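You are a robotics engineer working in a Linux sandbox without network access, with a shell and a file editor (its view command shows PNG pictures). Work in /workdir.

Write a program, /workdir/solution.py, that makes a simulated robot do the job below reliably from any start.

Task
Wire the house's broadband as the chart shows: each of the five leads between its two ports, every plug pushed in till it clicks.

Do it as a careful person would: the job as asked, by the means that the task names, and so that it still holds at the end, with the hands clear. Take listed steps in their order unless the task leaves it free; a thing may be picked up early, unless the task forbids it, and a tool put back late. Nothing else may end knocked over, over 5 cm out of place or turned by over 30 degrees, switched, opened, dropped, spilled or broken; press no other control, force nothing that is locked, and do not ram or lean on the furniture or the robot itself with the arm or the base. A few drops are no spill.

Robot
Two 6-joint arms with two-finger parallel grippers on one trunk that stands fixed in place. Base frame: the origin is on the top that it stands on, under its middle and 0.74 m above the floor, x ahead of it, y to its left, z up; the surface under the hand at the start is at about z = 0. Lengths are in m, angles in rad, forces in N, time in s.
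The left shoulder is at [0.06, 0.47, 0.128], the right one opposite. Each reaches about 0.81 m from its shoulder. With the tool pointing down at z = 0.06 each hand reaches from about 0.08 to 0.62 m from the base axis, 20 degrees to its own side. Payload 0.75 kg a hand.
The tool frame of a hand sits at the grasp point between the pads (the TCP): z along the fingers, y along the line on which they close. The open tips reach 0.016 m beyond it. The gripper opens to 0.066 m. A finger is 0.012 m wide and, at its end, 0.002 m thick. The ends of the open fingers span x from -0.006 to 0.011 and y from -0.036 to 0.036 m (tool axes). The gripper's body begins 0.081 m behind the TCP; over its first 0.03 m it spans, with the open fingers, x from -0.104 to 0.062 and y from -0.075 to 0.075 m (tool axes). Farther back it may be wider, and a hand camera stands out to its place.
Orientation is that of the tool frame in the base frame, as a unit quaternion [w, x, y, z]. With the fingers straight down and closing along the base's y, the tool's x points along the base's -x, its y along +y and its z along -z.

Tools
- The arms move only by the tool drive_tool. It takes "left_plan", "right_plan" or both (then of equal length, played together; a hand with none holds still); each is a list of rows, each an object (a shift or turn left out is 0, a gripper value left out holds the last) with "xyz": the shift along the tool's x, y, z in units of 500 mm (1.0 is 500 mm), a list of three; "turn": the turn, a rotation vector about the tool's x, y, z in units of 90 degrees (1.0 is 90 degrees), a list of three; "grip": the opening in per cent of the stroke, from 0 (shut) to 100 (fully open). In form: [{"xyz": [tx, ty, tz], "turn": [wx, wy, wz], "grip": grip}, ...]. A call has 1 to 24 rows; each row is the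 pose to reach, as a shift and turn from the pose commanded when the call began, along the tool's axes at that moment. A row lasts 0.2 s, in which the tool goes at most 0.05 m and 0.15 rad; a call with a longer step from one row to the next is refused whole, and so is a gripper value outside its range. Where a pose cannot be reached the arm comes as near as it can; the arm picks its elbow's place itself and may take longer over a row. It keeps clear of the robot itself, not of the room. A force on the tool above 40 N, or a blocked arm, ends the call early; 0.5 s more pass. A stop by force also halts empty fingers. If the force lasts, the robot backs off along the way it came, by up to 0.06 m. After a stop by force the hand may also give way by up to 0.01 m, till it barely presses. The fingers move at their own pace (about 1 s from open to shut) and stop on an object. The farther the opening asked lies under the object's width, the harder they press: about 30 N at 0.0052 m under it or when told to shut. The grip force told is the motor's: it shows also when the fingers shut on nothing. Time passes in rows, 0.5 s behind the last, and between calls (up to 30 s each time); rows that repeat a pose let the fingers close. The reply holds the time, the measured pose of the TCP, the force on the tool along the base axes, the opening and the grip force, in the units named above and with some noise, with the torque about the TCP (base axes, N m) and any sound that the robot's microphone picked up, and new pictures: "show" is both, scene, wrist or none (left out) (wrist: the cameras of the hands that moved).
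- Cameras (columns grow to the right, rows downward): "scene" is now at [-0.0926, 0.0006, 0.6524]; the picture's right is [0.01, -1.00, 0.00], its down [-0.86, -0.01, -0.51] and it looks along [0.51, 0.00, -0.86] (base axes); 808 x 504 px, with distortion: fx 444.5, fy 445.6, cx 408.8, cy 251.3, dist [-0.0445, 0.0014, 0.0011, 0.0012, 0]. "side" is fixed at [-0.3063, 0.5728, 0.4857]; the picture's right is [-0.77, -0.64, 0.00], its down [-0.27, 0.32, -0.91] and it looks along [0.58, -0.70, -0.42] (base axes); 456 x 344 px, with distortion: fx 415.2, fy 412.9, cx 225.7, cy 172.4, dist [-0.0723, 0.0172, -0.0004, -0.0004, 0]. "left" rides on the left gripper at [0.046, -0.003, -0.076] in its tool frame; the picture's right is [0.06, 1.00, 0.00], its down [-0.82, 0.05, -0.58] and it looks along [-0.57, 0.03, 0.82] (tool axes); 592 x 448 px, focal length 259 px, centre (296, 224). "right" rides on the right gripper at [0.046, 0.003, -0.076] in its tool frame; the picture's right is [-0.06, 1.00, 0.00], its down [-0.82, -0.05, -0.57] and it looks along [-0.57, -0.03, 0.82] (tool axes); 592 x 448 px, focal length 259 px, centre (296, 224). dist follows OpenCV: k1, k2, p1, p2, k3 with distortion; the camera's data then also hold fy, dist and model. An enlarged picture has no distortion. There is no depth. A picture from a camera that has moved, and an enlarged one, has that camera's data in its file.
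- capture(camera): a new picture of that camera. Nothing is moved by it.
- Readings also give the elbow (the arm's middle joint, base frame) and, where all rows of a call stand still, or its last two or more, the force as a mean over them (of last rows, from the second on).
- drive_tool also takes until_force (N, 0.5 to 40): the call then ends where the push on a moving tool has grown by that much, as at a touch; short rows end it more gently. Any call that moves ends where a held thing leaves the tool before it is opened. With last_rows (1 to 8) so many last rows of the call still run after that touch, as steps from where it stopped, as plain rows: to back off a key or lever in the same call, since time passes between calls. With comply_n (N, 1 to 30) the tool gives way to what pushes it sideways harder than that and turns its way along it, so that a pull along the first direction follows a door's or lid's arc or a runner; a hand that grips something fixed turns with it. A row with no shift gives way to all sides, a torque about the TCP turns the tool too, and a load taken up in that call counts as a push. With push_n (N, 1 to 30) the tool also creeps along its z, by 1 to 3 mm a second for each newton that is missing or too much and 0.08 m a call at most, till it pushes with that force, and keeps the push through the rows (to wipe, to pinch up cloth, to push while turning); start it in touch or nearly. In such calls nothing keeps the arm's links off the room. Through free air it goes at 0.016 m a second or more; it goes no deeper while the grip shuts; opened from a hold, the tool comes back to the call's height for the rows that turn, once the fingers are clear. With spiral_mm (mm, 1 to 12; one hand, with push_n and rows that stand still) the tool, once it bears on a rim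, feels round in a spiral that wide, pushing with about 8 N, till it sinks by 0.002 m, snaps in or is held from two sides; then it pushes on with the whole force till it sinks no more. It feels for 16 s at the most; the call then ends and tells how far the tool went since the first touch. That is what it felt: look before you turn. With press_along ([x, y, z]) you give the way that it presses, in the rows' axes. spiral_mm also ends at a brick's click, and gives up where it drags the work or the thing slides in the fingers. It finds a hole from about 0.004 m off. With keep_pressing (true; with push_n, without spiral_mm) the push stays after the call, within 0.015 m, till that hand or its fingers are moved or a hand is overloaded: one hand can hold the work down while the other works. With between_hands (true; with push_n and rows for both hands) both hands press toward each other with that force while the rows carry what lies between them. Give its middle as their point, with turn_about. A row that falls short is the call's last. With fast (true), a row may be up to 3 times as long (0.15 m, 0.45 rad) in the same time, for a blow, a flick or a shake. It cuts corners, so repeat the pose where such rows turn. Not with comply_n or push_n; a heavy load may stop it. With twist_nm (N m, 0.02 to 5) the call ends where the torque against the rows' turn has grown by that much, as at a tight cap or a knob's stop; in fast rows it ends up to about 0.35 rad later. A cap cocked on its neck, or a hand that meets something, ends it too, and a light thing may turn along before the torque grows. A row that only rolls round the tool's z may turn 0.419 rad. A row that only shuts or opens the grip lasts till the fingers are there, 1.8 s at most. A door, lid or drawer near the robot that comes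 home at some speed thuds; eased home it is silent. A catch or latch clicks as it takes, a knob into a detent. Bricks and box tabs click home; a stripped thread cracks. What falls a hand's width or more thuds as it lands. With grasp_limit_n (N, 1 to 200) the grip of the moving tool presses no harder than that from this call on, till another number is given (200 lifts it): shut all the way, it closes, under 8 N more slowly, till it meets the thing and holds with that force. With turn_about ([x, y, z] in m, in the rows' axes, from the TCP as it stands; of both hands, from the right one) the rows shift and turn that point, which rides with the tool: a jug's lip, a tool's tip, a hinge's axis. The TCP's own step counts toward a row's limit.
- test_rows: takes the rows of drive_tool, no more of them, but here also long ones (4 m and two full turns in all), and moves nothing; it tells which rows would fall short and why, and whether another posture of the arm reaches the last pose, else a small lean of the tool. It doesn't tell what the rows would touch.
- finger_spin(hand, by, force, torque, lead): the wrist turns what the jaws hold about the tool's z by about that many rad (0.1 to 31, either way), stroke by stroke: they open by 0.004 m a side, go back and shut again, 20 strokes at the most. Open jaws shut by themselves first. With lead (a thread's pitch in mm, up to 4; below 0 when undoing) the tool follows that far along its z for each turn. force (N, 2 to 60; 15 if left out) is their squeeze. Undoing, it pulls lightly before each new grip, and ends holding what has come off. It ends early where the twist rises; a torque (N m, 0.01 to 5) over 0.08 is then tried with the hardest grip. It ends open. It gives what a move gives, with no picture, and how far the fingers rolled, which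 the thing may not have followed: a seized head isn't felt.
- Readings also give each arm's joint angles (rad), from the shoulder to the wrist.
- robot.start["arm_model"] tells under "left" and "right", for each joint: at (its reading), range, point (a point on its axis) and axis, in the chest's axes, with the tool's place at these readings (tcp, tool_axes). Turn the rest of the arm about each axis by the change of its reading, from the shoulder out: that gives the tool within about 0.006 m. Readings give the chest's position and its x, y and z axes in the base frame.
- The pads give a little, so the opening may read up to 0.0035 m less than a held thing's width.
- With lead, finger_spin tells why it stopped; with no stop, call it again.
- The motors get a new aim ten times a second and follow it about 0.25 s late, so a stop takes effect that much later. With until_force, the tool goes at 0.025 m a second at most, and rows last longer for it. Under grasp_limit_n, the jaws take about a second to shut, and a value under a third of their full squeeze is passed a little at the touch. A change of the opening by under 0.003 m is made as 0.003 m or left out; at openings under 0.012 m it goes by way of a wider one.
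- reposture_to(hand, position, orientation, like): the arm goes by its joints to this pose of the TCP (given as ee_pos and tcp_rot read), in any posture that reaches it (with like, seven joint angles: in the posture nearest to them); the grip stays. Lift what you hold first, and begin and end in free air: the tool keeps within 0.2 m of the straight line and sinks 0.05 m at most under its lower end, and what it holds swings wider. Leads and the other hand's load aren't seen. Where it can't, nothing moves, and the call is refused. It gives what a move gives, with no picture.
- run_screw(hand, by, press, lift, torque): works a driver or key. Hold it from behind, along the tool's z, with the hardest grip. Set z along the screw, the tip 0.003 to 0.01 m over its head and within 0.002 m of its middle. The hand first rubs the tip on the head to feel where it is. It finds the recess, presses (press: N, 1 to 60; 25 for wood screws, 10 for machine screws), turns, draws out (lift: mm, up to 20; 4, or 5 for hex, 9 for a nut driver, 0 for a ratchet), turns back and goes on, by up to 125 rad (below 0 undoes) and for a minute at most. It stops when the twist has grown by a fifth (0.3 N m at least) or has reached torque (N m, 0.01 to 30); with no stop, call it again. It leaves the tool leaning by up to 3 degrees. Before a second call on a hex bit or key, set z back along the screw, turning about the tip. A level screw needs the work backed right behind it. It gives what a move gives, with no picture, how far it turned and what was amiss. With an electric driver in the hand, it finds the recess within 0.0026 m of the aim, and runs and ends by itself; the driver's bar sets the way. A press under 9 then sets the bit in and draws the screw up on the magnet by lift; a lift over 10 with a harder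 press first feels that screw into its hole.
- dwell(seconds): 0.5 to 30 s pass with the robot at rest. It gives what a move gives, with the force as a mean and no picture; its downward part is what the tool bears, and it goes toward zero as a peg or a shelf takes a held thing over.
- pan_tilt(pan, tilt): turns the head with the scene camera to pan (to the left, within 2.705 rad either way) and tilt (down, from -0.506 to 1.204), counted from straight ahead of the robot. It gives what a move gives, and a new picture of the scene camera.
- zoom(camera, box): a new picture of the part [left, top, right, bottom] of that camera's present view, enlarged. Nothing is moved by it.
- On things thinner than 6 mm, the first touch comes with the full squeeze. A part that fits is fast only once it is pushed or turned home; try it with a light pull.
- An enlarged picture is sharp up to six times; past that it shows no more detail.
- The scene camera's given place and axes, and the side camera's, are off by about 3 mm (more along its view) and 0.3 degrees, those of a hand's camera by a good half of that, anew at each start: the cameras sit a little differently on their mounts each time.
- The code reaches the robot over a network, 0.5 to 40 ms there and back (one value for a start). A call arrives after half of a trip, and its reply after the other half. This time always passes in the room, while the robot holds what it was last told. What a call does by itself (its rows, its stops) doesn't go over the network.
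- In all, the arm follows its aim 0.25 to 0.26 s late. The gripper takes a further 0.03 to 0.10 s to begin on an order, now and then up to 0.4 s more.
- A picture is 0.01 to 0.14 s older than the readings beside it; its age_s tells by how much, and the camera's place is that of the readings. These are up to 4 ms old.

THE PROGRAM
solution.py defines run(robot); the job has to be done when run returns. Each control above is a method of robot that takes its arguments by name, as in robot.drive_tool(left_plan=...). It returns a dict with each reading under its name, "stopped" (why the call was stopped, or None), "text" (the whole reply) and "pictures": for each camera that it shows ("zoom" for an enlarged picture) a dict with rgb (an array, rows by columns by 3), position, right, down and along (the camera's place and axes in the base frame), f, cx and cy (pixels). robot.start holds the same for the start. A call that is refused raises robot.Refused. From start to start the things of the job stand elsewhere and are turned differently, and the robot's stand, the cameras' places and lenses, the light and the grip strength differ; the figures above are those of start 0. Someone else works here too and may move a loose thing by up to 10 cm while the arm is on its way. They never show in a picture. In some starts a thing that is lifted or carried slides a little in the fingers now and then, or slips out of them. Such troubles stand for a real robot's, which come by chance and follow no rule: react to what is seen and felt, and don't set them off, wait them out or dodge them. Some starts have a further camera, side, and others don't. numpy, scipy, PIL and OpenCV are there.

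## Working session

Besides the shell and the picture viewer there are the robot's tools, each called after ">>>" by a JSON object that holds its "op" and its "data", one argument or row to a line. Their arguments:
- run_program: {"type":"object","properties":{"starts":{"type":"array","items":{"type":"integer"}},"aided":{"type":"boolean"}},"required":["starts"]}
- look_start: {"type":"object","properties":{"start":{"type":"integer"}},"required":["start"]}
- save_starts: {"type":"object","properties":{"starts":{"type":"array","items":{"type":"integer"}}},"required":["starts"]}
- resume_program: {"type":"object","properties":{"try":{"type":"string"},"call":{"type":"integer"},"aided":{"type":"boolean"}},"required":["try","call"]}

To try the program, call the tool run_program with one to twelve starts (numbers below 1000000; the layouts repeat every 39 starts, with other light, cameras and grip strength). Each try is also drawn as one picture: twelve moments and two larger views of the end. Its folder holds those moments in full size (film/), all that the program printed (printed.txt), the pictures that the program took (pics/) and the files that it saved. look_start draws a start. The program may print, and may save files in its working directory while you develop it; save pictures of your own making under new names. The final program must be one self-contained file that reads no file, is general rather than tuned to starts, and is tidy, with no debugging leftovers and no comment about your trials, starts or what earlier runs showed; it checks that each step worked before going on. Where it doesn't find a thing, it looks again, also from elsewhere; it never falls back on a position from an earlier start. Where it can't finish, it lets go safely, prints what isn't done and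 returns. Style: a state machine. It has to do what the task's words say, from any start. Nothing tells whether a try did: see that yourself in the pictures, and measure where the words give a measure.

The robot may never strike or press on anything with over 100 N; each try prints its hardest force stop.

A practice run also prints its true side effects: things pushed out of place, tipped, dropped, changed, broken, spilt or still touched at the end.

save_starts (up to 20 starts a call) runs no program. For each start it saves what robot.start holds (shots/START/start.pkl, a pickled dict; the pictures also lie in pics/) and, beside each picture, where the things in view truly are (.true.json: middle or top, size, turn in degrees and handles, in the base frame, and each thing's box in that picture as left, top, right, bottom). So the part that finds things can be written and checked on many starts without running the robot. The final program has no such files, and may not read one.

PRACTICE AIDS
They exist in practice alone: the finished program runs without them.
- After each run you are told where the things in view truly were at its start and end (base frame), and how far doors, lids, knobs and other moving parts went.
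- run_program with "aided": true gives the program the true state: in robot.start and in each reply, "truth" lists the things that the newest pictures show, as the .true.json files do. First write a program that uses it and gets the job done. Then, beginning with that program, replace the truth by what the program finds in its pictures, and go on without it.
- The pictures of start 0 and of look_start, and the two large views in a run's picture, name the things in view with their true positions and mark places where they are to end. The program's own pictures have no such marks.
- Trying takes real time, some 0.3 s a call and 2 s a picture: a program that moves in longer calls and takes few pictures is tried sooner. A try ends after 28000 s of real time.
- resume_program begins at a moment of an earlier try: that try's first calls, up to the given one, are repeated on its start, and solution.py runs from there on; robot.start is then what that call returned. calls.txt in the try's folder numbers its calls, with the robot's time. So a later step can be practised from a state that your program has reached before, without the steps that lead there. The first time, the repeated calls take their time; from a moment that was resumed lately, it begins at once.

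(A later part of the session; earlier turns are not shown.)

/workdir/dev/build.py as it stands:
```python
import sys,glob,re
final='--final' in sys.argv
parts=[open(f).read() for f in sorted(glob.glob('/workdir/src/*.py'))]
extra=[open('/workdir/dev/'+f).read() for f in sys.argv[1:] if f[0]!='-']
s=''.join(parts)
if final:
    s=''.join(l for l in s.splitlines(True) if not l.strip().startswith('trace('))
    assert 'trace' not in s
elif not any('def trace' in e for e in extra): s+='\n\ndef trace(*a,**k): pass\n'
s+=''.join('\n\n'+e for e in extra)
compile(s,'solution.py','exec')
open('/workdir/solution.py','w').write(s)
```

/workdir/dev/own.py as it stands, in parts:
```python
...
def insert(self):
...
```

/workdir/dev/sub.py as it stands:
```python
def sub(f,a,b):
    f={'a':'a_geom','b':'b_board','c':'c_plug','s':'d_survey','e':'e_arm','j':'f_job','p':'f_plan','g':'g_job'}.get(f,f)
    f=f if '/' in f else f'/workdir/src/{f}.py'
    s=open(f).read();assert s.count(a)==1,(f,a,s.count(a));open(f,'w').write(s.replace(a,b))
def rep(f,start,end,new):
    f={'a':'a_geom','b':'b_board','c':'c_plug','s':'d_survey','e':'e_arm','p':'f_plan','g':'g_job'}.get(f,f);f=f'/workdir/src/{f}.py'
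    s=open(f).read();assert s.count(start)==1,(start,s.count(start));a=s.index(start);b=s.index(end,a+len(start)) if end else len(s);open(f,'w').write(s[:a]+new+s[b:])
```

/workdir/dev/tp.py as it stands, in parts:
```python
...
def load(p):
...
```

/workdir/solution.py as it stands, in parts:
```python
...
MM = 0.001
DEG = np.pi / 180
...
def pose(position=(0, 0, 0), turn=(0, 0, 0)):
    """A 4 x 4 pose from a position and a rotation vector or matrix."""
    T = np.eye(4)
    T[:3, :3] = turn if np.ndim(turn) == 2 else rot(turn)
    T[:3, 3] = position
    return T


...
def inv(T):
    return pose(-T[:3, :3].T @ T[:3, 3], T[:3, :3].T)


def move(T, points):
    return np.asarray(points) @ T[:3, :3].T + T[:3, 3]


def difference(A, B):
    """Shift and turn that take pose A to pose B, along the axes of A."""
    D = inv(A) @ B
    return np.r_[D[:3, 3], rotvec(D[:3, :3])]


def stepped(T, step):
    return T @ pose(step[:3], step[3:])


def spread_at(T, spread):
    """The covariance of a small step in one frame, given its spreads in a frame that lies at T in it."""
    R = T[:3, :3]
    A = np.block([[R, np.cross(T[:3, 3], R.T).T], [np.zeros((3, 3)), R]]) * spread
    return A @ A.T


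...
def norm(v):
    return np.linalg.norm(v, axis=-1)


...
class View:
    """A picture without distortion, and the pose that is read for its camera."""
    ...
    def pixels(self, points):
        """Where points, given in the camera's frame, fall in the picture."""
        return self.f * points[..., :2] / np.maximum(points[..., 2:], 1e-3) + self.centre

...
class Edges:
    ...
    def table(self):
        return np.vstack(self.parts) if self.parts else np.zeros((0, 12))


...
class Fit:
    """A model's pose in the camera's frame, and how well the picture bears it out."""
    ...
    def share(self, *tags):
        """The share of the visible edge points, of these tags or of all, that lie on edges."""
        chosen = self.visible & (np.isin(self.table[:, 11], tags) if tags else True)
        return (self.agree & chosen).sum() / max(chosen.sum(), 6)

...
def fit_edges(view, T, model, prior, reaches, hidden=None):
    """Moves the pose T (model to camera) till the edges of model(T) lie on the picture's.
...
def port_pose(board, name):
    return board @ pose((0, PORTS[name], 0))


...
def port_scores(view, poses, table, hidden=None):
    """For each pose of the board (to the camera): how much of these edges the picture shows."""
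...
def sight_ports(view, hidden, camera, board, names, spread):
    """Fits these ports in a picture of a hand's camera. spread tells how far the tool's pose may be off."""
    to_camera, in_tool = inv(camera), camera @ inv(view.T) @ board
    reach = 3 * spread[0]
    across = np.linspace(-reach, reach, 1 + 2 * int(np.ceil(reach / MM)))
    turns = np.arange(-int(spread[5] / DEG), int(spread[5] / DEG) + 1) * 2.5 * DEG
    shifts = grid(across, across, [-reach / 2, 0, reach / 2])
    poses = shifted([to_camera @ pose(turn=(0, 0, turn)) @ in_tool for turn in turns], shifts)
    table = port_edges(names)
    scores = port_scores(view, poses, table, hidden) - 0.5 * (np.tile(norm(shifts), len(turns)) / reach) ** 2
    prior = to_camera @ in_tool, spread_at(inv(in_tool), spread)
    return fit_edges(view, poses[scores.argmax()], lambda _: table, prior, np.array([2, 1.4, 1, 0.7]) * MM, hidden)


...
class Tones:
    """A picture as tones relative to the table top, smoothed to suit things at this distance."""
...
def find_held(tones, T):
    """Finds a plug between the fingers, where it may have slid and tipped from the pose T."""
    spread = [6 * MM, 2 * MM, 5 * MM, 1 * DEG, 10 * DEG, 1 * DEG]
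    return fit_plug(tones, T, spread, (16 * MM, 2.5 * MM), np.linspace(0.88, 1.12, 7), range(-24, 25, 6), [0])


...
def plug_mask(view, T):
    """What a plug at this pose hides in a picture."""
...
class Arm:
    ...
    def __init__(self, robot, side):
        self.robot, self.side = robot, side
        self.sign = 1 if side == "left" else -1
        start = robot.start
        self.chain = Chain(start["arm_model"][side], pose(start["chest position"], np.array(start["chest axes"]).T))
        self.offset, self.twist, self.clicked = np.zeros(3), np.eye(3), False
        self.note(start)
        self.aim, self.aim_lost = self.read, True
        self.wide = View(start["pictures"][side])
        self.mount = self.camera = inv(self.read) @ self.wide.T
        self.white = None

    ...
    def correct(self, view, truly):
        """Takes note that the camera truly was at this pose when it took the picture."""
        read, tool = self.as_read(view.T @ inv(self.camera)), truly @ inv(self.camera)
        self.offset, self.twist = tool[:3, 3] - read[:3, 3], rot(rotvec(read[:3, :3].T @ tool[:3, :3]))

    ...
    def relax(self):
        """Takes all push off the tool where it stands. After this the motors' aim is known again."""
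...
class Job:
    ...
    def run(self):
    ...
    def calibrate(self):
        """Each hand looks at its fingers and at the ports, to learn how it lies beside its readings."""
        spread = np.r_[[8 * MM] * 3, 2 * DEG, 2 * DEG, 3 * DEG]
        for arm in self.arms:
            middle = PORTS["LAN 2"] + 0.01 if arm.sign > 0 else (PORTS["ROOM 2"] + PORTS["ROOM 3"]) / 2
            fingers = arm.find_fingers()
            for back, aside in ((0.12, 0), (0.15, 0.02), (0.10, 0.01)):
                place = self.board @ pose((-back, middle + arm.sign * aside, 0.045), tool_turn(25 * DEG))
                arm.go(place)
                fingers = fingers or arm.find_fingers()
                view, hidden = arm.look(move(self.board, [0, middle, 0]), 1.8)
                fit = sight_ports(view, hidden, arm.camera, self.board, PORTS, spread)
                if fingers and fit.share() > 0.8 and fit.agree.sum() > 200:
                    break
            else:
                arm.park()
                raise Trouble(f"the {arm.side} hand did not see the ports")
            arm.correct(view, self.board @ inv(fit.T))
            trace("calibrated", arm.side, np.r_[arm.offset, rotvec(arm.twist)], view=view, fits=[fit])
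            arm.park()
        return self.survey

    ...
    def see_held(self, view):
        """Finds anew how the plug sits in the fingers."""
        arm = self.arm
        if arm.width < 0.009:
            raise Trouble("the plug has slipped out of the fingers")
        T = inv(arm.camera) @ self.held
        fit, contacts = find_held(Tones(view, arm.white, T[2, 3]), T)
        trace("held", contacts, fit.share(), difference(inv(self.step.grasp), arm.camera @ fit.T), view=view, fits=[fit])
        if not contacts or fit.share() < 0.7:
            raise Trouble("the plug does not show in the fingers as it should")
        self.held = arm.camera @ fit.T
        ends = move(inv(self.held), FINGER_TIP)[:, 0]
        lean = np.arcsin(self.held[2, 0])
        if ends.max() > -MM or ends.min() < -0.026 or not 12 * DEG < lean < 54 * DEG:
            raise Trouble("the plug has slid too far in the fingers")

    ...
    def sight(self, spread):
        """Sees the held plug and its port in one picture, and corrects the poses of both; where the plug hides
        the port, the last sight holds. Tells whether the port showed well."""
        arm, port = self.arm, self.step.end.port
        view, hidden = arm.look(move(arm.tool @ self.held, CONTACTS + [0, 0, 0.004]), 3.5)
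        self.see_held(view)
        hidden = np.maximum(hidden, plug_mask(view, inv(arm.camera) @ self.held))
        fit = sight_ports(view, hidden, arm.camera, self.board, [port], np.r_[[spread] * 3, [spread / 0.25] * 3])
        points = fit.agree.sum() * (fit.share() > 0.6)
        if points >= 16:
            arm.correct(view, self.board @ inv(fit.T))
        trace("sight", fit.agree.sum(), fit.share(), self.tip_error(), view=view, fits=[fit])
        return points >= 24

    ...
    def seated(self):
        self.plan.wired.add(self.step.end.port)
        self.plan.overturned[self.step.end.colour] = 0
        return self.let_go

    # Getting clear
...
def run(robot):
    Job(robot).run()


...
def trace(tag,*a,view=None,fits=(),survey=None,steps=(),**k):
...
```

View /workdir/dev/v/m.png

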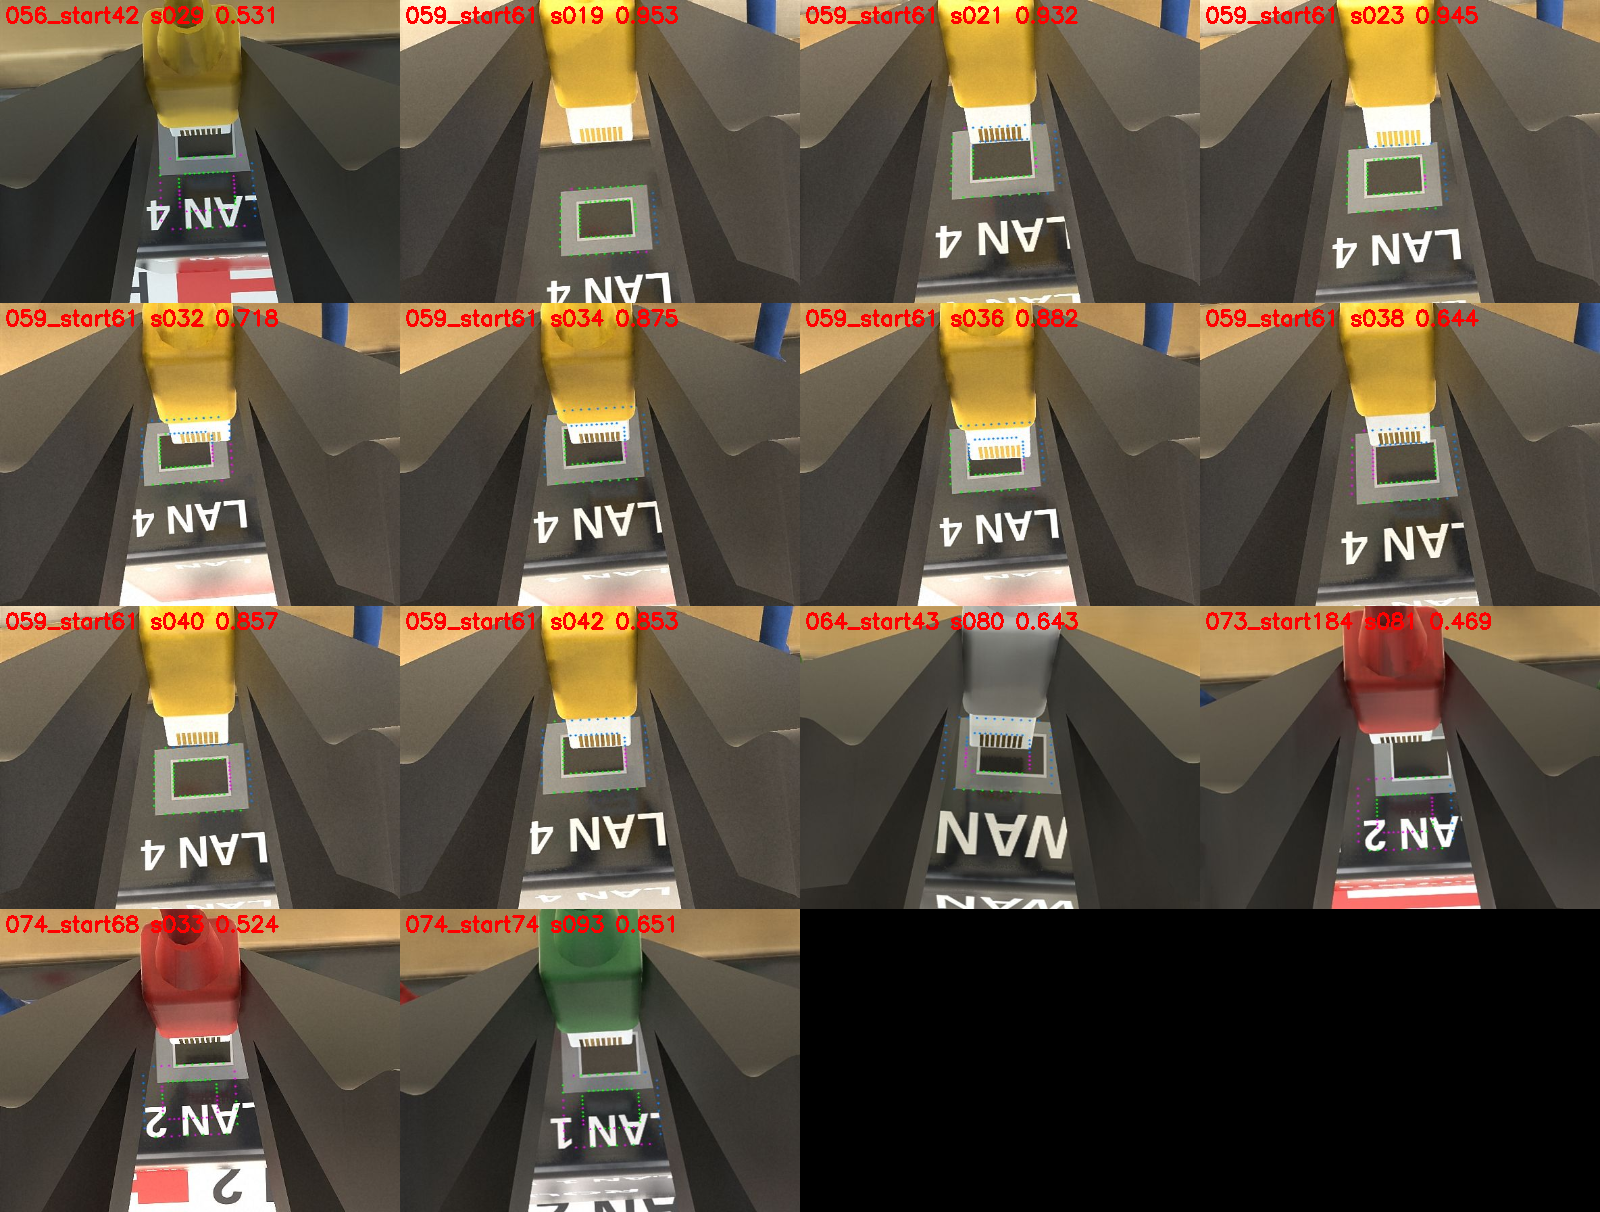

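```bash
cd /workdir/dev && python3 - <<'E'
from sub import *
sub('b','''    prior = to_camera @ in_tool, spread_at(inv(in_tool), spread)
    return fit_edges(view, poses[scores.argmax()], lambda _: table, prior, np.array([2, 1.4, 1, 0.7]) * MM, hidden)
''','''    prior, fits = (to_camera @ in_tool, spread_at(inv(in_tool), spread)), []
    for _ in range(3):  # a label may score higher than a half-hidden port, but it does not fit as well
        best = scores.argmax()
        fits.append(fit_edges(view, poses[best], lambda _: table, prior, np.array([2, 1.4, 1, 0.7]) * MM, hidden))
        if fits[-1].share() > 0.9:
            break
        scores[norm(places - places[best]) < reach / 3 * view.f / middles[best, 2]] = -np.inf
    return max(fits, key=Fit.share)
''')
sub('b','''    scores = port_scores(view, poses, table, hidden) - 0.5''','''    middles = (poses @ np.r_[table[:, :3].mean(0), 1])[:, :3]
    places = view.pixels(middles)
    scores = port_scores(view, poses, table, hidden) - 0.5''')
sub('g','(fit.share() > 0.6)\n        if points >= 16','(fit.share() > 0.8)\n        if points >= 16')
sub('e','''        self.offset, self.twist, self.clicked = np.zeros(3), np.eye(3), False
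''','''        self.offset, self.twist = self.proven = np.zeros(3), np.eye(3)  # the correction, and the last that held good
        self.clicked = False
''')
sub('g','''            arm.correct(view, self.board @ inv(fit.T))
            trace("calibrated"''','''            arm.correct(view, self.board @ inv(fit.T))
            arm.proven = arm.offset, arm.twist
            trace("calibrated"''')
sub('g','''        self.plan.overturned[self.step.end.colour] = 0
        return self.let_go''','''        self.plan.overturned[self.step.end.colour] = 0
        self.arm.proven = self.arm.offset, self.arm.twist
        return self.let_go''')
sub('g','''        arm = self.arm
        arm.relax()
        if self.held is None or''','''        arm = self.arm
        arm.offset, arm.twist = arm.proven
        arm.relax()
        if self.held is None or''')
E
cd /workdir && python3 dev/build.py && cd dev && cat > so.py <<'E'
# replay the port sights offline
import sys,glob,re,pickle,json,cv2,numpy as np
sys.path.insert(0,'/workdir')
from solution import *
from multiprocessing import Pool
st=pickle.load(open('/workdir/shots/0/start.pkl','rb'))
def mount(side):
    w,x,y,z=st[side+'_tcp_rot'];read=pose(st[side+'_ee_pos'],Rotation.from_quat([x,y,z,w]).as_matrix())
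    return inv(read)@View(st['pictures'][side]).T
def one(run):
    cv2.setNumThreads(1);cam={};out=[];board=None
    for l in open(run+'/log.txt'):
        m=re.match(r'\s+[\d.]+ fingers (\w+) \S+ \[(.*?)\]',l)
        if m: cam[m[1]]=inv(stepped(inv(mount(m[1])),np.array(m[2].split(),float)*np.r_[[MM]*3,[DEG]*3]))
        m=re.search(r' survey .*(s\d+)$',l.strip('\n'))
        if m and board is None: board=pickle.load(open(f'{run}/{m[1]}.pkl','rb'))['board']
        m=re.match(r'[\d.]+ step (\w+) (.*) (left|right) ',l)
        if m: port,side=m[2],m[3]
        if ' state ' in l: state=l.split()[2]
        m=re.match(r'\s+[\d.]+ sight (\d+) (\S+) .* s(\d+)',l)
        if not m: continue
        if run.endswith('074_start74') and int(m[3])>93: continue
        d=pickle.load(open(f'{run}/s%03d.pkl'%(int(m[3])-1),'rb'))
        v=View.__new__(View);v.rgb=cv2.imdecode(d['png'],1).astype('f4');v.height,v.width=v.rgb.shape[:2];v.f,v.centre,v.T=d['f'],d['centre'],d['T']
        T=d['args'][0];fit,_=find_held(Tones(v,d['white'],T[2,3]),T)
        hidden=np.zeros((v.height,v.width),np.uint8);inner=6.4+.2
        finger=np.array([[9,inner,16.3],[-1.8,inner,16.3],[-16.5,inner,-70],[-16.5,inner+200,-70],[15,inner+47,-40]])*MM
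        for s in(-1,1): cv2.fillPoly(hidden,[v.pixels(move(inv(cam[side]),finger*[1,s,1])).round().astype(np.int32)],1)
        hidden=np.maximum(hidden.astype('f4'),plug_mask(v,fit.T))
        sp={'carry':4,'line_up':1.2,'back_off':1.5}[state]*MM
        f=sight_ports(v,hidden,cam[side],board,[port],np.r_[[sp]*3,[sp/.25]*3])
        e=difference(port_pose(board,port),port_pose(v.T@f.T,port))
        out.append((run.split('/')[-1],m[3],state,int(m[1]),float(m[2]),int(f.agree.sum()),round(f.share(),2),(e[:3]*1000).round(1)))
    return out
if __name__=='__main__':
    runs=[r for a in sys.argv[1:] for r in glob.glob(f'/workdir/runs/{a}*') if glob.glob(r+'/log.txt')]
    with Pool(4) as p: R=sum(p.map(one,runs),[])
    print(len(R))
    for r in R:
        if min(r[4],r[6])<.96: print(r)
    print(np.percentile([r[7] for r in R if r[2]=='carry'],[0,1,50,99,100],axis=0))
E
nproc; time OMP_NUM_THREADS=1 python3 so.py 073 074 064_start43
```

```text
2
523
('073_start184', '081', 'carry', 30, 0.469, 33, np.float64(1.0), array([-0.5,  0.3, -3.5]))
('074_start68', '033', 'carry', 33, 0.524, 33, np.float64(1.0), array([-1.1, -0.3, -1.9]))
('074_start74', '093', 'carry', 41, 0.651, 39, np.float64(1.0), array([-0.3,  0.1, -2.7]))
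('064_start43', '080', 'line_up', 18, 0.643, 19, np.float64(0.66), array([-0.2, -0. , -0.4]))
[[-3.1   -6.1   -3.6  ]
 [-2.4   -4.248 -3.448]
 [-0.2    0.     0.   ]
 [ 2.348  4.416  3.824]
 [ 2.8    6.1    5.6  ]]
real	0m33.220s
user	1m1.805s
sys	0m2.084s
```

```bash
cd /workdir && python3 dev/build.py tr.py && cp -r src dev/src_075
```

```text
(no output)
```

>>> {"op": "run_program", "data": {
  "starts": [74,128,131,132,113,119,120,121,122,123,124,125]
}}

```text
start 74: the program ran to its end; ended at 619 s after 358 calls; force stops 0; side effects: none; picture: runs/075_start74/film.png
truly, at the start (base frame, m): grey lead middle [0.179, 0.106, 0.004]; grey plug middle [0.285, 0.173, 0.006], turned -72.0 degrees; grey plug middle [0.302, 0.134, 0.007], turned -63.0 degrees; blue lead middle [0.268, -0.225, 0.003]; blue plug middle [0.392, -0.188, 0.006], turned -90.0 degrees; blue plug middle [0.392, -0.26, 0.006], turned -90.0 degrees; green lead middle [0.289, 0.111, 0.003]; green plug middle [0.412, 0.155, 0.006], turned -86.0 degrees; green plug middle [0.414, 0.083, 0.006], turned -84.0 degrees; yellow lead middle [0.28, -0.417, 0.003]; yellow plug middle [0.366, -0.32, 0.006], turned -57.0 degrees; yellow plug middle [0.405, -0.38, 0.006], turned -57.0 degrees; red lead middle [0.26, -0.082, 0.003]; red plug middle [0.338, 0.021, 0.006], turned -53.0 degrees; red plug middle [0.381, -0.037, 0.006], turned -53.0 degrees; wiring chart middle [0.688, -0.103, 0.173], turned -88.0 degrees
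truly, at the end (base frame, m): grey lead middle [0.353, 0.134, 0.028]; grey plug middle [0.473, 0.185, 0.054], turned -89.0 degrees; grey plug middle [0.473, 0.084, 0.054], turned -90.0 degrees; blue lead middle [0.356, -0.102, 0.027]; blue plug middle [0.474, -0.03, 0.054], turned -90.0 degrees; blue plug middle [0.474, -0.162, 0.054], turned -90.0 degrees; green lead middle [0.364, -0.084, 0.034]; green plug middle [0.473, 0.038, 0.054], turned -90.0 degrees; green plug middle [0.475, -0.204, 0.054], turned -90.0 degrees; yellow lead middle [0.358, -0.154, 0.028]; yellow plug middle [0.474, -0.064, 0.054], turned -90.0 degrees; yellow plug middle [0.473, -0.245, 0.054], turned -92.0 degrees; red lead middle [0.373, -0.141, 0.036]; red plug middle [0.474, 0.004, 0.054], turned -89.0 degrees; red plug middle [0.474, -0.287, 0.054], turned -91.0 degrees

start 128: the program ran to its end; ended at 782 s after 457 calls; force stops 0; side effects: none; picture: runs/075_start128/film.png
truly, at the start (base frame, m): grey lead middle [0.224, 0.264, 0.003]; grey plug middle [0.353, 0.249, 0.006], turned -113.0 degrees; grey plug middle [0.325, 0.183, 0.006], turned -113.0 degrees; blue lead middle [0.159, -0.085, 0.004]; blue plug middle [0.286, -0.06, 0.007], turned -95.0 degrees; blue plug middle [0.28, -0.132, 0.006], turned -95.0 degrees; green lead middle [0.295, 0.113, 0.003]; green plug middle [0.424, 0.103, 0.006], turned -111.0 degrees; green plug middle [0.399, 0.036, 0.006], turned -111.0 degrees; yellow lead middle [0.301, -0.192, 0.003]; yellow plug middle [0.427, -0.167, 0.006], turned -95.0 degrees; yellow plug middle [0.421, -0.239, 0.006], turned -95.0 degrees; red lead middle [0.279, -0.059, 0.006]; red plug middle [0.377, -0.029, 0.006],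 turned -62.0 degrees; red plug middle [0.411, -0.093, 0.006], turned -62.0 degrees; wiring chart middle [0.684, -0.106, 0.173], turned -89.0 degrees
truly, at the end (base frame, m): grey lead middle [0.354, 0.133, 0.029]; grey plug middle [0.474, 0.185, 0.054], turned -91.0 degrees; grey plug middle [0.474, 0.084, 0.054], turned -90.0 degrees; blue lead middle [0.355, -0.098, 0.026]; blue plug middle [0.474, -0.03, 0.054], turned -89.0 degrees; blue plug middle [0.474, -0.162, 0.054], turned -91.0 degrees; green lead middle [0.365, -0.081, 0.032]; green plug middle [0.474, 0.038, 0.054], turned -90.0 degrees; green plug middle [0.474, -0.204, 0.054], turned -91.0 degrees; yellow lead middle [0.358, -0.154, 0.029]; yellow plug middle [0.474, -0.064, 0.054], turned -90.0 degrees; yellow plug middle [0.474, -0.246, 0.054], turned -90.0 degrees; red lead middle [0.38, -0.133, 0.032]; red plug middle [0.473, 0.004, 0.054], turned -89.0 degrees; red plug middle [0.474, -0.288, 0.054], turned -90.0 degrees
lift: the plug does not show in the fingers as it should
straddle: the fingers did not get down beside the lead

start 131: the program ran to its end; ended at 819 s after 485 calls; force stops 0; side effects: none; picture: runs/075_start131/film.png
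truly, at the start (base frame, m): grey lead middle [0.036, 0.138, 0.003]; grey plug middle [0.144, 0.209, 0.006], turned -73.0 degrees; grey plug middle [0.166, 0.14, 0.006], turned -73.0 degrees; blue lead middle [0.162, -0.02, 0.004]; blue plug middle [0.289, 0.001, 0.006], turned -95.0 degrees; blue plug middle [0.282, -0.071, 0.006], turned -95.0 degrees; green lead middle [0.13, 0.117, 0.004]; green plug middle [0.241, 0.158, 0.006], turned -74.0 degrees; green plug middle [0.261, 0.089, 0.006], turned -74.0 degrees; yellow lead middle [0.079, -0.253, 0.003]; yellow plug middle [0.208, -0.242, 0.006], turned -101.0 degrees; yellow plug middle [0.194, -0.313, 0.006], turned -101.0 degrees; red lead middle [0.156, 0.02, 0.003]; red plug middle [0.284, 0.036, 0.006], turned -99.0 degrees; red plug middle [0.273, -0.035, 0.006], turned -99.0 degrees; wiring chart middle [0.545, 0.0, 0.173], turned -90.0 degrees
truly, at the end (base frame, m): grey lead middle [0.204, 0.186, 0.029]; grey plug middle [0.324, 0.235, 0.054], turned -91.0 degrees; grey plug middle [0.324, 0.134, 0.054], turned -90.0 degrees; blue lead middle [0.206, -0.048, 0.026]; blue plug middle [0.324, 0.02, 0.054], turned -90.0 degrees; blue plug middle [0.324, -0.112, 0.054], turned -90.0 degrees; green lead middle [0.216, -0.022, 0.033]; green plug middle [0.323, 0.088, 0.054], turned -89.0 degrees; green plug middle [0.324, -0.154, 0.054], turned -90.0 degrees; yellow lead middle [0.208, -0.104, 0.03]; yellow plug middle [0.324, -0.014, 0.054], turned -90.0 degrees; yellow plug middle [0.324, -0.196, 0.054], turned -90.0 degrees; red lead middle [0.225, -0.092, 0.033]; red plug middle [0.324, 0.054, 0.054], turned -90.0 degrees; red plug middle [0.324, -0.238, 0.054], turned -90.0 degrees

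start 132: the program ran to its end; ended at 603 s after 354 calls; force stops 0; side effects: none; picture: runs/075_start132/film.png
truly, at the start (base frame, m): grey lead middle [0.284, 0.323, 0.003]; grey plug middle [0.408, 0.285, 0.006], turned -123.0 degrees; grey plug middle [0.368, 0.225, 0.006], turned -123.0 degrees; blue lead middle [0.204, -0.109, 0.003]; blue plug middle [0.322, -0.058, 0.006], turned -81.0 degrees; blue plug middle [0.331, -0.129, 0.006], turned -83.0 degrees; green lead middle [0.287, 0.052, 0.003]; green plug middle [0.398, 0.121, 0.006], turned -73.0 degrees; green plug middle [0.412, 0.056, 0.006], turned -72.0 degrees; yellow lead middle [0.252, -0.394, 0.003]; yellow plug middle [0.339, -0.298, 0.006], turned -58.0 degrees; yellow plug middle [0.377, -0.359, 0.006], turned -58.0 degrees; red lead middle [0.299, -0.03, 0.005]; red plug middle [0.427, -0.044, 0.006], turned -111.0 degrees; red plug middle [0.404, -0.105, 0.006], turned -111.0 degrees; wiring chart middle [0.683, -0.046, 0.173], turned -89.0 degrees
truly, at the end (base frame, m): grey lead middle [0.354, 0.133, 0.029]; grey plug middle [0.474, 0.186, 0.054], turned -91.0 degrees; grey plug middle [0.474, 0.084, 0.054], turned -90.0 degrees; blue lead middle [0.356, -0.1, 0.026]; blue plug middle [0.474, -0.03, 0.054], turned -89.0 degrees; blue plug middle [0.474, -0.162, 0.054], turned -90.0 degrees; green lead middle [0.365, -0.083, 0.034]; green plug middle [0.474, 0.038, 0.054], turned -90.0 degrees; green plug middle [0.474, -0.204, 0.054], turned -91.0 degrees; yellow lead middle [0.358, -0.155, 0.03]; yellow plug middle [0.474, -0.064, 0.054], turned -90.0 degrees; yellow plug middle [0.474, -0.246, 0.054], turned -90.0 degrees; red lead middle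 [0.375, -0.138, 0.034]; red plug middle [0.474, 0.004, 0.054], turned -89.0 degrees; red plug middle [0.474, -0.287, 0.054], turned -92.0 degrees

start 113: the program ran to its end; ended at 1942 s after 1000 calls; force stops 1, the hardest at 40 N; side effects: none; picture: runs/075_start113/film.png
truly, at the start (base frame, m): grey lead middle [0.179, 0.106, 0.004]; grey plug middle [0.285, 0.173, 0.006], turned -72.0 degrees; grey plug middle [0.302, 0.134, 0.007], turned -63.0 degrees; blue lead middle [0.268, -0.225, 0.003]; blue plug middle [0.392, -0.188, 0.006], turned -90.0 degrees; blue plug middle [0.392, -0.26, 0.006], turned -90.0 degrees; green lead middle [0.289, 0.111, 0.003]; green plug middle [0.412, 0.155, 0.006], turned -86.0 degrees; green plug middle [0.414, 0.083, 0.006], turned -84.0 degrees; yellow lead middle [0.28, -0.417, 0.003]; yellow plug middle [0.366, -0.32, 0.006], turned -57.0 degrees; yellow plug middle [0.405, -0.38, 0.006], turned -57.0 degrees; red lead middle [0.26, -0.082, 0.003]; red plug middle [0.338, 0.021, 0.006], turned -53.0 degrees; red plug middle [0.381, -0.037, 0.006], turned -53.0 degrees; wiring chart middle [0.688, -0.103, 0.173], turned -88.0 degrees
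truly, at the end (base frame, m): grey lead middle [0.359, 0.112, 0.026]; grey plug middle [0.474, 0.185, 0.054], turned -89.0 degrees; grey plug middle [0.474, 0.084, 0.054], turned -89.0 degrees; blue lead middle [0.355, -0.094, 0.028]; blue plug middle [0.474, -0.03, 0.054], turned -89.0 degrees; blue plug middle [0.474, -0.162, 0.054], turned -91.0 degrees; green lead middle [0.356, 0.057, 0.028]; green plug middle [0.474, 0.038, 0.054], turned -90.0 degrees; green plug middle [0.348, -0.02, 0.008], turned -11.0 degrees; yellow lead middle [0.358, -0.155, 0.029]; yellow plug middle [0.474, -0.064, 0.054], turned -90.0 degrees; yellow plug middle [0.474, -0.246, 0.054], turned -91.0 degrees; red lead middle [0.162, -0.026, 0.025]; red plug middle [0.08, -0.017, 0.009], turned -47.0 degrees; red plug middle [0.144, -0.131, 0.007], turned 47.0 degrees
hover: the red lead is not where it was seen
hover: the red lead is not where it was seen
hover: the red lead is not where it was seen
hover: the red lead is not where it was seen
hover: the red lead is not where it was seen
hover: the red lead is not where it was seen
hover: the red lead is not where it was seen
hover: the red lead is not where it was seen
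hover: the red lead is not where it was seen
hover: the red lead is not where it was seen
hover: the red lead is not where it was seen
hover: the red lead is not where it was seen
hover: the red lead is not where it was seen
hover: the red lead is not where it was seen
hover: the red lead is not where it was seen
hover: the red lead is not where it was seen
hover: the red lead is not where it was seen
hover: the red lead is not where it was seen
hover: the red lead is not where it was seen
hover: the red lead is not where it was seen
hover: the red lead is not where it was seen
hover: the red lead is not where it was seen
hover: the red lead is not where it was seen
hover: the red lead is not where it was seen
hover: the red lead is not where it was seen
hover: the red lead is not where it was seen
hover: the red lead is not where it was seen
grasp: the fingers did not close on the lead alone
hover: the red lead is not where it was seen
grasp: the fingers did not close on the lead alone
hover: the red lead is not where it was seen
hover: the red lead is not where it was seen
grasp: the fingers did not close on the lead alone
hover: the red lead is not where it was seen
hover: the red lead is not where it was seen
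descend: the hand cannot get at the green lead
lay_down: the right arm stopped in row 8 (right hand): the force on the tool passed its limit at 40 N (the readings are from after the stop); the commanded pose is now the measured one
let_go: the right arm fell short of its aim
descend: the green lead is not where it was seen
hover: the green lead is not where it was seen
hover: the green lead is not where it was seen
hover: the green lead is not where it was seen
grasp: the fingers did not close on the lead alone
survey: too many tries
Not done: the green lead is not in ROOM 2.
Not done: the red lead is not in LAN 2.
Not done: the red lead is not in ROOM 4.

start 119: the program ran to its end; ended at 545 s after 328 calls; force stops 0; side effects: none; picture: runs/075_start119/film.png
truly, at the start (base frame, m): grey lead middle [0.308, 0.237, 0.003]; grey plug middle [0.437, 0.244, 0.006], turned -103.0 degrees; grey plug middle [0.421, 0.173, 0.006], turned -103.0 degrees; blue lead middle [0.162, -0.053, 0.003]; blue plug middle [0.292, -0.046, 0.006], turned -103.0 degrees; blue plug middle [0.274, -0.116, 0.007], turned -103.0 degrees; green lead middle [0.274, 0.093, 0.003]; green plug middle [0.403, 0.106, 0.006], turned -100.0 degrees; green plug middle [0.39, 0.035, 0.006], turned -101.0 degrees; yellow lead middle [0.299, -0.355, 0.003]; yellow plug middle [0.425, -0.326, 0.006], turned -93.0 degrees; yellow plug middle [0.421, -0.398, 0.006], turned -93.0 degrees; red lead middle [0.308, -0.126, 0.003]; red plug middle [0.436, -0.104, 0.006], turned -96.0 degrees; red plug middle [0.428, -0.176, 0.006], turned -96.0 degrees; wiring chart middle [0.697, -0.05, 0.173], turned -90.0 degrees
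truly, at the end (base frame, m): grey lead middle [0.354, 0.133, 0.029]; grey plug middle [0.474, 0.185, 0.054], turned -91.0 degrees; grey plug middle [0.474, 0.084, 0.054], turned -90.0 degrees; blue lead middle [0.358, -0.09, 0.022]; blue plug middle [0.474, -0.03, 0.054], turned -90.0 degrees; blue plug middle [0.473, -0.162, 0.054], turned -92.0 degrees; green lead middle [0.365, -0.084, 0.033]; green plug middle [0.474, 0.038, 0.054], turned -90.0 degrees; green plug middle [0.474, -0.204, 0.054], turned -90.0 degrees; yellow lead middle [0.358, -0.156, 0.028]; yellow plug middle [0.474, -0.064, 0.054], turned -89.0 degrees; yellow plug middle [0.474, -0.246, 0.054], turned -91.0 degrees; red lead middle [0.377, -0.142, 0.029]; red plug middle [0.474, 0.004, 0.054], turned -89.0 degrees; red plug middle [0.474, -0.288, 0.054], turned -90.0 degrees

start 120: the program did not end by itself; ended at 512 s after 289 calls; force stops 0; side effects: none; picture: runs/075_start120/film.png
truly, at the start (base frame, m): grey lead middle [0.278, 0.363, 0.003]; grey plug middle [0.404, 0.392, 0.006], turned -93.0 degrees; grey plug middle [0.4, 0.32, 0.006], turned -93.0 degrees; blue lead middle [0.21, -0.042, 0.003]; blue plug middle [0.316, 0.032, 0.006], turned -71.0 degrees; blue plug middle [0.339, -0.036, 0.006], turned -71.0 degrees; green lead middle [0.279, 0.236, 0.003]; green plug middle [0.406, 0.26, 0.006], turned -95.0 degrees; green plug middle [0.4, 0.188, 0.006], turned -95.0 degrees; yellow lead middle [0.218, -0.245, 0.003]; yellow plug middle [0.334, -0.188, 0.006], turned -80.0 degrees; yellow plug middle [0.347, -0.259, 0.006], turned -80.0 degrees; red lead middle [0.275, 0.039, 0.004]; red plug middle [0.396, 0.086, 0.006], turned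 -84.0 degrees; red plug middle [0.403, 0.014, 0.006], turned -84.0 degrees; wiring chart middle [0.685, 0.096, 0.173], turned -91.0 degrees
truly, at the end (base frame, m): grey lead middle [0.278, 0.363, 0.003]; grey plug middle [0.404, 0.392, 0.006], turned -93.0 degrees; grey plug middle [0.4, 0.32, 0.006], turned -93.0 degrees; blue lead middle [0.355, -0.002, 0.029]; blue plug middle [0.474, 0.07, 0.054], turned -90.0 degrees; blue plug middle [0.474, -0.062, 0.054], turned -90.0 degrees; green lead middle [0.329, -0.015, 0.016]; green plug middle [0.361, 0.167, 0.006], turned -22.0 degrees; green plug middle [0.474, -0.104, 0.054], turned -90.0 degrees; yellow lead middle [0.359, -0.056, 0.028]; yellow plug middle [0.474, 0.036, 0.054], turned -89.0 degrees; yellow plug middle [0.475, -0.146, 0.054], turned -90.0 degrees; red lead middle [0.38, -0.034, 0.031]; red plug middle [0.474, 0.104, 0.054], turned -89.0 degrees; red plug middle [0.474, -0.188, 0.054], turned -91.0 degrees

start 121: the program ran to its end; ended at 629 s after 376 calls; force stops 0; side effects: none; picture: runs/075_start121/film.png
truly, at the start (base frame, m): grey lead middle [0.159, 0.253, 0.003]; grey plug middle [0.289, 0.26, 0.006], turned -103.0 degrees; grey plug middle [0.272, 0.19, 0.006], turned -103.0 degrees; blue lead middle [0.134, -0.035, 0.003]; blue plug middle [0.262, -0.052, 0.006], turned -114.0 degrees; blue plug middle [0.233, -0.118, 0.006], turned -114.0 degrees; green lead middle [0.228, 0.096, 0.003]; green plug middle [0.353, 0.13, 0.006], turned -91.0 degrees; green plug middle [0.352, 0.058, 0.006], turned -91.0 degrees; yellow lead middle [0.251, -0.263, 0.003]; yellow plug middle [0.356, -0.187, 0.006], turned -70.0 degrees; yellow plug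 middle [0.381, -0.254, 0.006], turned -70.0 degrees; red lead middle [0.234, -0.09, 0.005]; red plug middle [0.324, 0.0, 0.006], turned -61.0 degrees; red plug middle [0.359, -0.063, 0.006], turned -61.0 degrees; wiring chart middle [0.636, -0.092, 0.173], turned -90.0 degrees
truly, at the end (base frame, m): grey lead middle [0.303, 0.131, 0.029]; grey plug middle [0.424, 0.185, 0.054], turned -89.0 degrees; grey plug middle [0.423, 0.084, 0.054], turned -89.0 degrees; blue lead middle [0.308, -0.08, 0.028]; blue plug middle [0.424, -0.03, 0.054], turned -90.0 degrees; blue plug middle [0.424, -0.162, 0.054], turned -90.0 degrees; green lead middle [0.313, -0.083, 0.034]; green plug middle [0.424, 0.038, 0.054], turned -90.0 degrees; green plug middle [0.423, -0.204, 0.054], turned -91.0 degrees; yellow lead middle [0.31, -0.171, 0.03]; yellow plug middle [0.424, -0.064, 0.054], turned -89.0 degrees; yellow plug middle [0.424, -0.246, 0.054], turned -89.0 degrees; red lead middle [0.327, -0.136, 0.027]; red plug middle [0.424, 0.004, 0.054], turned -89.0 degrees; red plug middle [0.424, -0.287, 0.054], turned -92.0 degrees
straddle: the fingers did not get down beside the lead

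start 122: the program ran to its end; ended at 606 s after 354 calls; force stops 0; side effects: none; picture: runs/075_start122/film.png
truly, at the start (base frame, m): grey lead middle [0.17, 0.203, 0.004]; grey plug middle [0.295, 0.216, 0.006], turned -100.0 degrees; grey plug middle [0.29, 0.144, 0.006], turned -101.0 degrees; blue lead middle [0.183, -0.092, 0.003]; blue plug middle [0.314, -0.094, 0.006], turned -106.0 degrees; blue plug middle [0.29, -0.162, 0.006], turned -105.0 degrees; green lead middle [0.167, 0.158, 0.003]; green plug middle [0.294, 0.183, 0.006], turned -94.0 degrees; green plug middle [0.288, 0.111, 0.006], turned -94.0 degrees; yellow lead middle [0.079, -0.219, 0.003]; yellow plug middle [0.193, -0.158, 0.006], turned -78.0 degrees; yellow plug middle [0.208, -0.228, 0.006], turned -78.0 degrees; red lead middle [0.169, -0.051, 0.005]; red plug middle [0.273, 0.02, 0.006], turned -75.0 degrees; red plug middle [0.3, -0.043, 0.007], turned -71.0 degrees; wiring chart middle [0.595, -0.034, 0.173], turned -90.0 degrees
truly, at the end (base frame, m): grey lead middle [0.264, 0.149, 0.029]; grey plug middle [0.374, 0.235, 0.054], turned -90.0 degrees; grey plug middle [0.374, 0.134, 0.054], turned -90.0 degrees; blue lead middle [0.256, -0.044, 0.025]; blue plug middle [0.374, 0.02, 0.054], turned -90.0 degrees; blue plug middle [0.373, -0.112, 0.054], turned -91.0 degrees; green lead middle [0.271, -0.011, 0.034]; green plug middle [0.374, 0.089, 0.054], turned -92.0 degrees; green plug middle [0.374, -0.154, 0.054], turned -90.0 degrees; yellow lead middle [0.258, -0.105, 0.029]; yellow plug middle [0.374, -0.014, 0.054], turned -90.0 degrees; yellow plug middle [0.375, -0.196, 0.054], turned -90.0 degrees; red lead middle [0.274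, -0.093, 0.033]; red plug middle [0.374, 0.054, 0.054], turned -88.0 degrees; red plug middle [0.374, -0.238, 0.054], turned -91.0 degrees
descend: the hand cannot get at the green lead

start 123: the program ran to its end; ended at 598 s after 338 calls; force stops 0; side effects: none; picture: runs/075_start123/film.png
truly, at the start (base frame, m): grey lead middle [0.309, 0.316, 0.003]; grey plug middle [0.438, 0.311, 0.006], turned -108.0 degrees; grey plug middle [0.415, 0.243, 0.006], turned -108.0 degrees; blue lead middle [0.182, -0.04, 0.003]; blue plug middle [0.309, -0.012, 0.006], turned -91.0 degrees; blue plug middle [0.304, -0.083, 0.006], turned -94.0 degrees; green lead middle [0.273, 0.157, 0.003]; green plug middle [0.404, 0.2, 0.006], turned -81.0 degrees; green plug middle [0.39, 0.13, 0.006], turned -83.0 degrees; yellow lead middle [0.19, -0.246, 0.003]; yellow plug middle [0.314, -0.209, 0.006], turned -89.0 degrees; yellow plug middle [0.315, -0.281, 0.006], turned -89.0 degrees; red lead middle [0.242, 0.041, 0.003]; red plug middle [0.346, 0.07, 0.006], turned -100.0 degrees; red plug middle [0.383, -0.001, 0.006], turned -99.0 degrees; wiring chart middle [0.7, -0.005, 0.173], turned -90.0 degrees
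truly, at the end (base frame, m): grey lead middle [0.354, 0.182, 0.029]; grey plug middle [0.474, 0.235, 0.054], turned -90.0 degrees; grey plug middle [0.474, 0.134, 0.054], turned -90.0 degrees; blue lead middle [0.359, -0.032, 0.031]; blue plug middle [0.474, 0.02, 0.054], turned -90.0 degrees; blue plug middle [0.474, -0.112, 0.054], turned -90.0 degrees; green lead middle [0.365, -0.036, 0.03]; green plug middle [0.473, 0.087, 0.054], turned -88.0 degrees; green plug middle [0.474, -0.154, 0.054], turned -90.0 degrees; yellow lead middle [0.362, -0.09, 0.031]; yellow plug middle [0.474, -0.014, 0.054], turned -90.0 degrees; yellow plug middle [0.474, -0.196, 0.054], turned -91.0 degrees; red lead middle [0.375, -0.092, 0.031]; red plug middle [0.474, 0.054, 0.054], turned -89.0 degrees; red plug middle [0.474, -0.238, 0.054], turned -91.0 degrees

start 124: the program ran to its end; ended at 669 s after 377 calls; force stops 0; side effects: none; picture: runs/075_start124/film.png
truly, at the start (base frame, m): grey lead middle [0.261, 0.342, 0.003]; grey plug middle [0.39, 0.349, 0.006], turned -103.0 degrees; grey plug middle [0.374, 0.279, 0.006], turned -103.0 degrees; blue lead middle [0.162, -0.153, 0.004]; blue plug middle [0.288, -0.102, 0.006], turned -80.0 degrees; blue plug middle [0.28, -0.172, 0.006], turned -78.0 degrees; green lead middle [0.249, 0.152, 0.003]; green plug middle [0.378, 0.157, 0.006], turned -104.0 degrees; green plug middle [0.361, 0.087, 0.006], turned -104.0 degrees; yellow lead middle [0.165, -0.238, 0.004]; yellow plug middle [0.286, -0.246, 0.006], turned -111.0 degrees; yellow plug middle [0.282, -0.3, 0.006], turned -105.0 degrees; red lead middle [0.25, -0.047, 0.003]; red plug middle [0.353, 0.031, 0.006], turned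 -69.0 degrees; red plug middle [0.379, -0.036, 0.006], turned -69.0 degrees; wiring chart middle [0.647, -0.002, 0.173], turned -89.0 degrees
truly, at the end (base frame, m): grey lead middle [0.304, 0.183, 0.029]; grey plug middle [0.424, 0.235, 0.054], turned -90.0 degrees; grey plug middle [0.424, 0.134, 0.054], turned -90.0 degrees; blue lead middle [0.308, -0.063, 0.024]; blue plug middle [0.424, 0.02, 0.054], turned -89.0 degrees; blue plug middle [0.424, -0.112, 0.054], turned -90.0 degrees; green lead middle [0.314, -0.034, 0.033]; green plug middle [0.423, 0.088, 0.054], turned -90.0 degrees; green plug middle [0.424, -0.154, 0.054], turned -90.0 degrees; yellow lead middle [0.308, -0.105, 0.03]; yellow plug middle [0.424, -0.014, 0.054], turned -90.0 degrees; yellow plug middle [0.424, -0.196, 0.054], turned -90.0 degrees; red lead middle [0.326, -0.09, 0.03]; red plug middle [0.424, 0.054, 0.054], turned -89.0 degrees; red plug middle [0.425, -0.238, 0.054], turned -91.0 degrees

start 125: the program ran to its end; ended at 801 s after 440 calls; force stops 0; side effects: none; picture: runs/075_start125/film.png
truly, at the start (base frame, m): grey lead middle [0.272, 0.223, 0.004]; grey plug middle [0.403, 0.255, 0.006], turned -88.0 degrees; grey plug middle [0.388, 0.19, 0.007], turned -86.0 degrees; blue lead middle [0.171, -0.058, 0.003]; blue plug middle [0.299, -0.042, 0.006], turned -99.0 degrees; blue plug middle [0.288, -0.113, 0.006], turned -99.0 degrees; green lead middle [0.278, 0.145, 0.004]; green plug middle [0.4, 0.12, 0.006], turned -117.0 degrees; green plug middle [0.383, 0.068, 0.006], turned -113.0 degrees; yellow lead middle [0.276, -0.255, 0.003]; yellow plug middle [0.398, -0.212, 0.006], turned -86.0 degrees; yellow plug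 middle [0.402, -0.284, 0.006], turned -87.0 degrees; red lead middle [0.281, -0.037, 0.004]; red plug middle [0.409, -0.016, 0.006], turned -96.0 degrees; red plug middle [0.401, -0.088, 0.006], turned -96.0 degrees; wiring chart middle [0.697, -0.036, 0.173], turned -89.0 degrees
truly, at the end (base frame, m): grey lead middle [0.354, 0.132, 0.029]; grey plug middle [0.474, 0.185, 0.054], turned -90.0 degrees; grey plug middle [0.474, 0.084, 0.054], turned -90.0 degrees; blue lead middle [0.372, -0.093, 0.028]; blue plug middle [0.474, -0.162, 0.054], turned -90.0 degrees; blue plug middle [0.474, -0.03, 0.054], turned -89.0 degrees; green lead middle [0.364, -0.084, 0.032]; green plug middle [0.473, 0.038, 0.054], turned -90.0 degrees; green plug middle [0.474, -0.204, 0.054], turned -91.0 degrees; yellow lead middle [0.359, -0.155, 0.028]; yellow plug middle [0.474, -0.064, 0.054], turned -89.0 degrees; yellow plug middle [0.474, -0.246, 0.054], turned -90.0 degrees; red lead middle [0.376, -0.142, 0.029]; red plug middle [0.474, 0.004, 0.054], turned -89.0 degrees; red plug middle [0.474, -0.288, 0.054], turned -91.0 degrees
grasp: the fingers did not close on the lead alone
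```

```bash
cd /workdir; ls runs | tail -14; ls runs/075_start120 | grep -v "^s[0-9]"; cat runs/075_start120/printed.txt | tail -20; tail -5 runs/075_start120/calls.txt | cut -c1-250; tail -8 runs/075_start120/log.txt | cut -c1-220; df -h /workdir /tmp; free -m; du -sh runs
```

```text
074_start76
074_start77
075_start113
075_start119
075_start120
075_start121
075_start122
075_start123
075_start124
075_start125
075_start128
075_start131
075_start132
075_start74
calls.txt
film
film.png
log.txt
pics
printed.txt
solution.py
285 505.6 s drive_tool
286 508.5 s drive_tool
287 512.2 s drive_tool
288 512.2 s zoom
289 512.3 s zoom
   503.4 push 15 [14.0 -0.6 -0.0 0.5 -0.1 -0.3] [-18.8  -0.8  -1. ] False True 0.00679 
   504.2 relaxed [13.9 -0.5 -0.0 0.6 -0.1 -0.4] [ 0.9  0.8 -4.5] True 
504.2 state seated 
504.2 state let_go 
505.6 state withdraw 
      508.5 go r moved [2 -93 -273 72 342 -147] err [2 -1 -3 -1 3 -1] lead [-2 -34 -14 2 -1 -1] tcp [-0 0 2] q [ 0.84  0.44  1.15 -0.33  1.23  0.87]
      512.2 go r moved [-726 -1030 977 348 365 -783] err [-18 -1 -9 4 7 -17] lead [15 -10 8 -1 -4 15] tcp [1 -2 3] q [ 0.12 -0.59  2.12  0.02  1.6   0.08]
512.2 state survey 
Filesystem      Size  Used Avail Use% Mounted on
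/dev/vda        252G   16G   66G  19% /
/dev/vda        252G   16G   66G  19% /
               total        used        free      shared  buff/cache   available
Mem:            3984         393        3558          13         299        3591
Swap:              0           0           0
14G	runs
```

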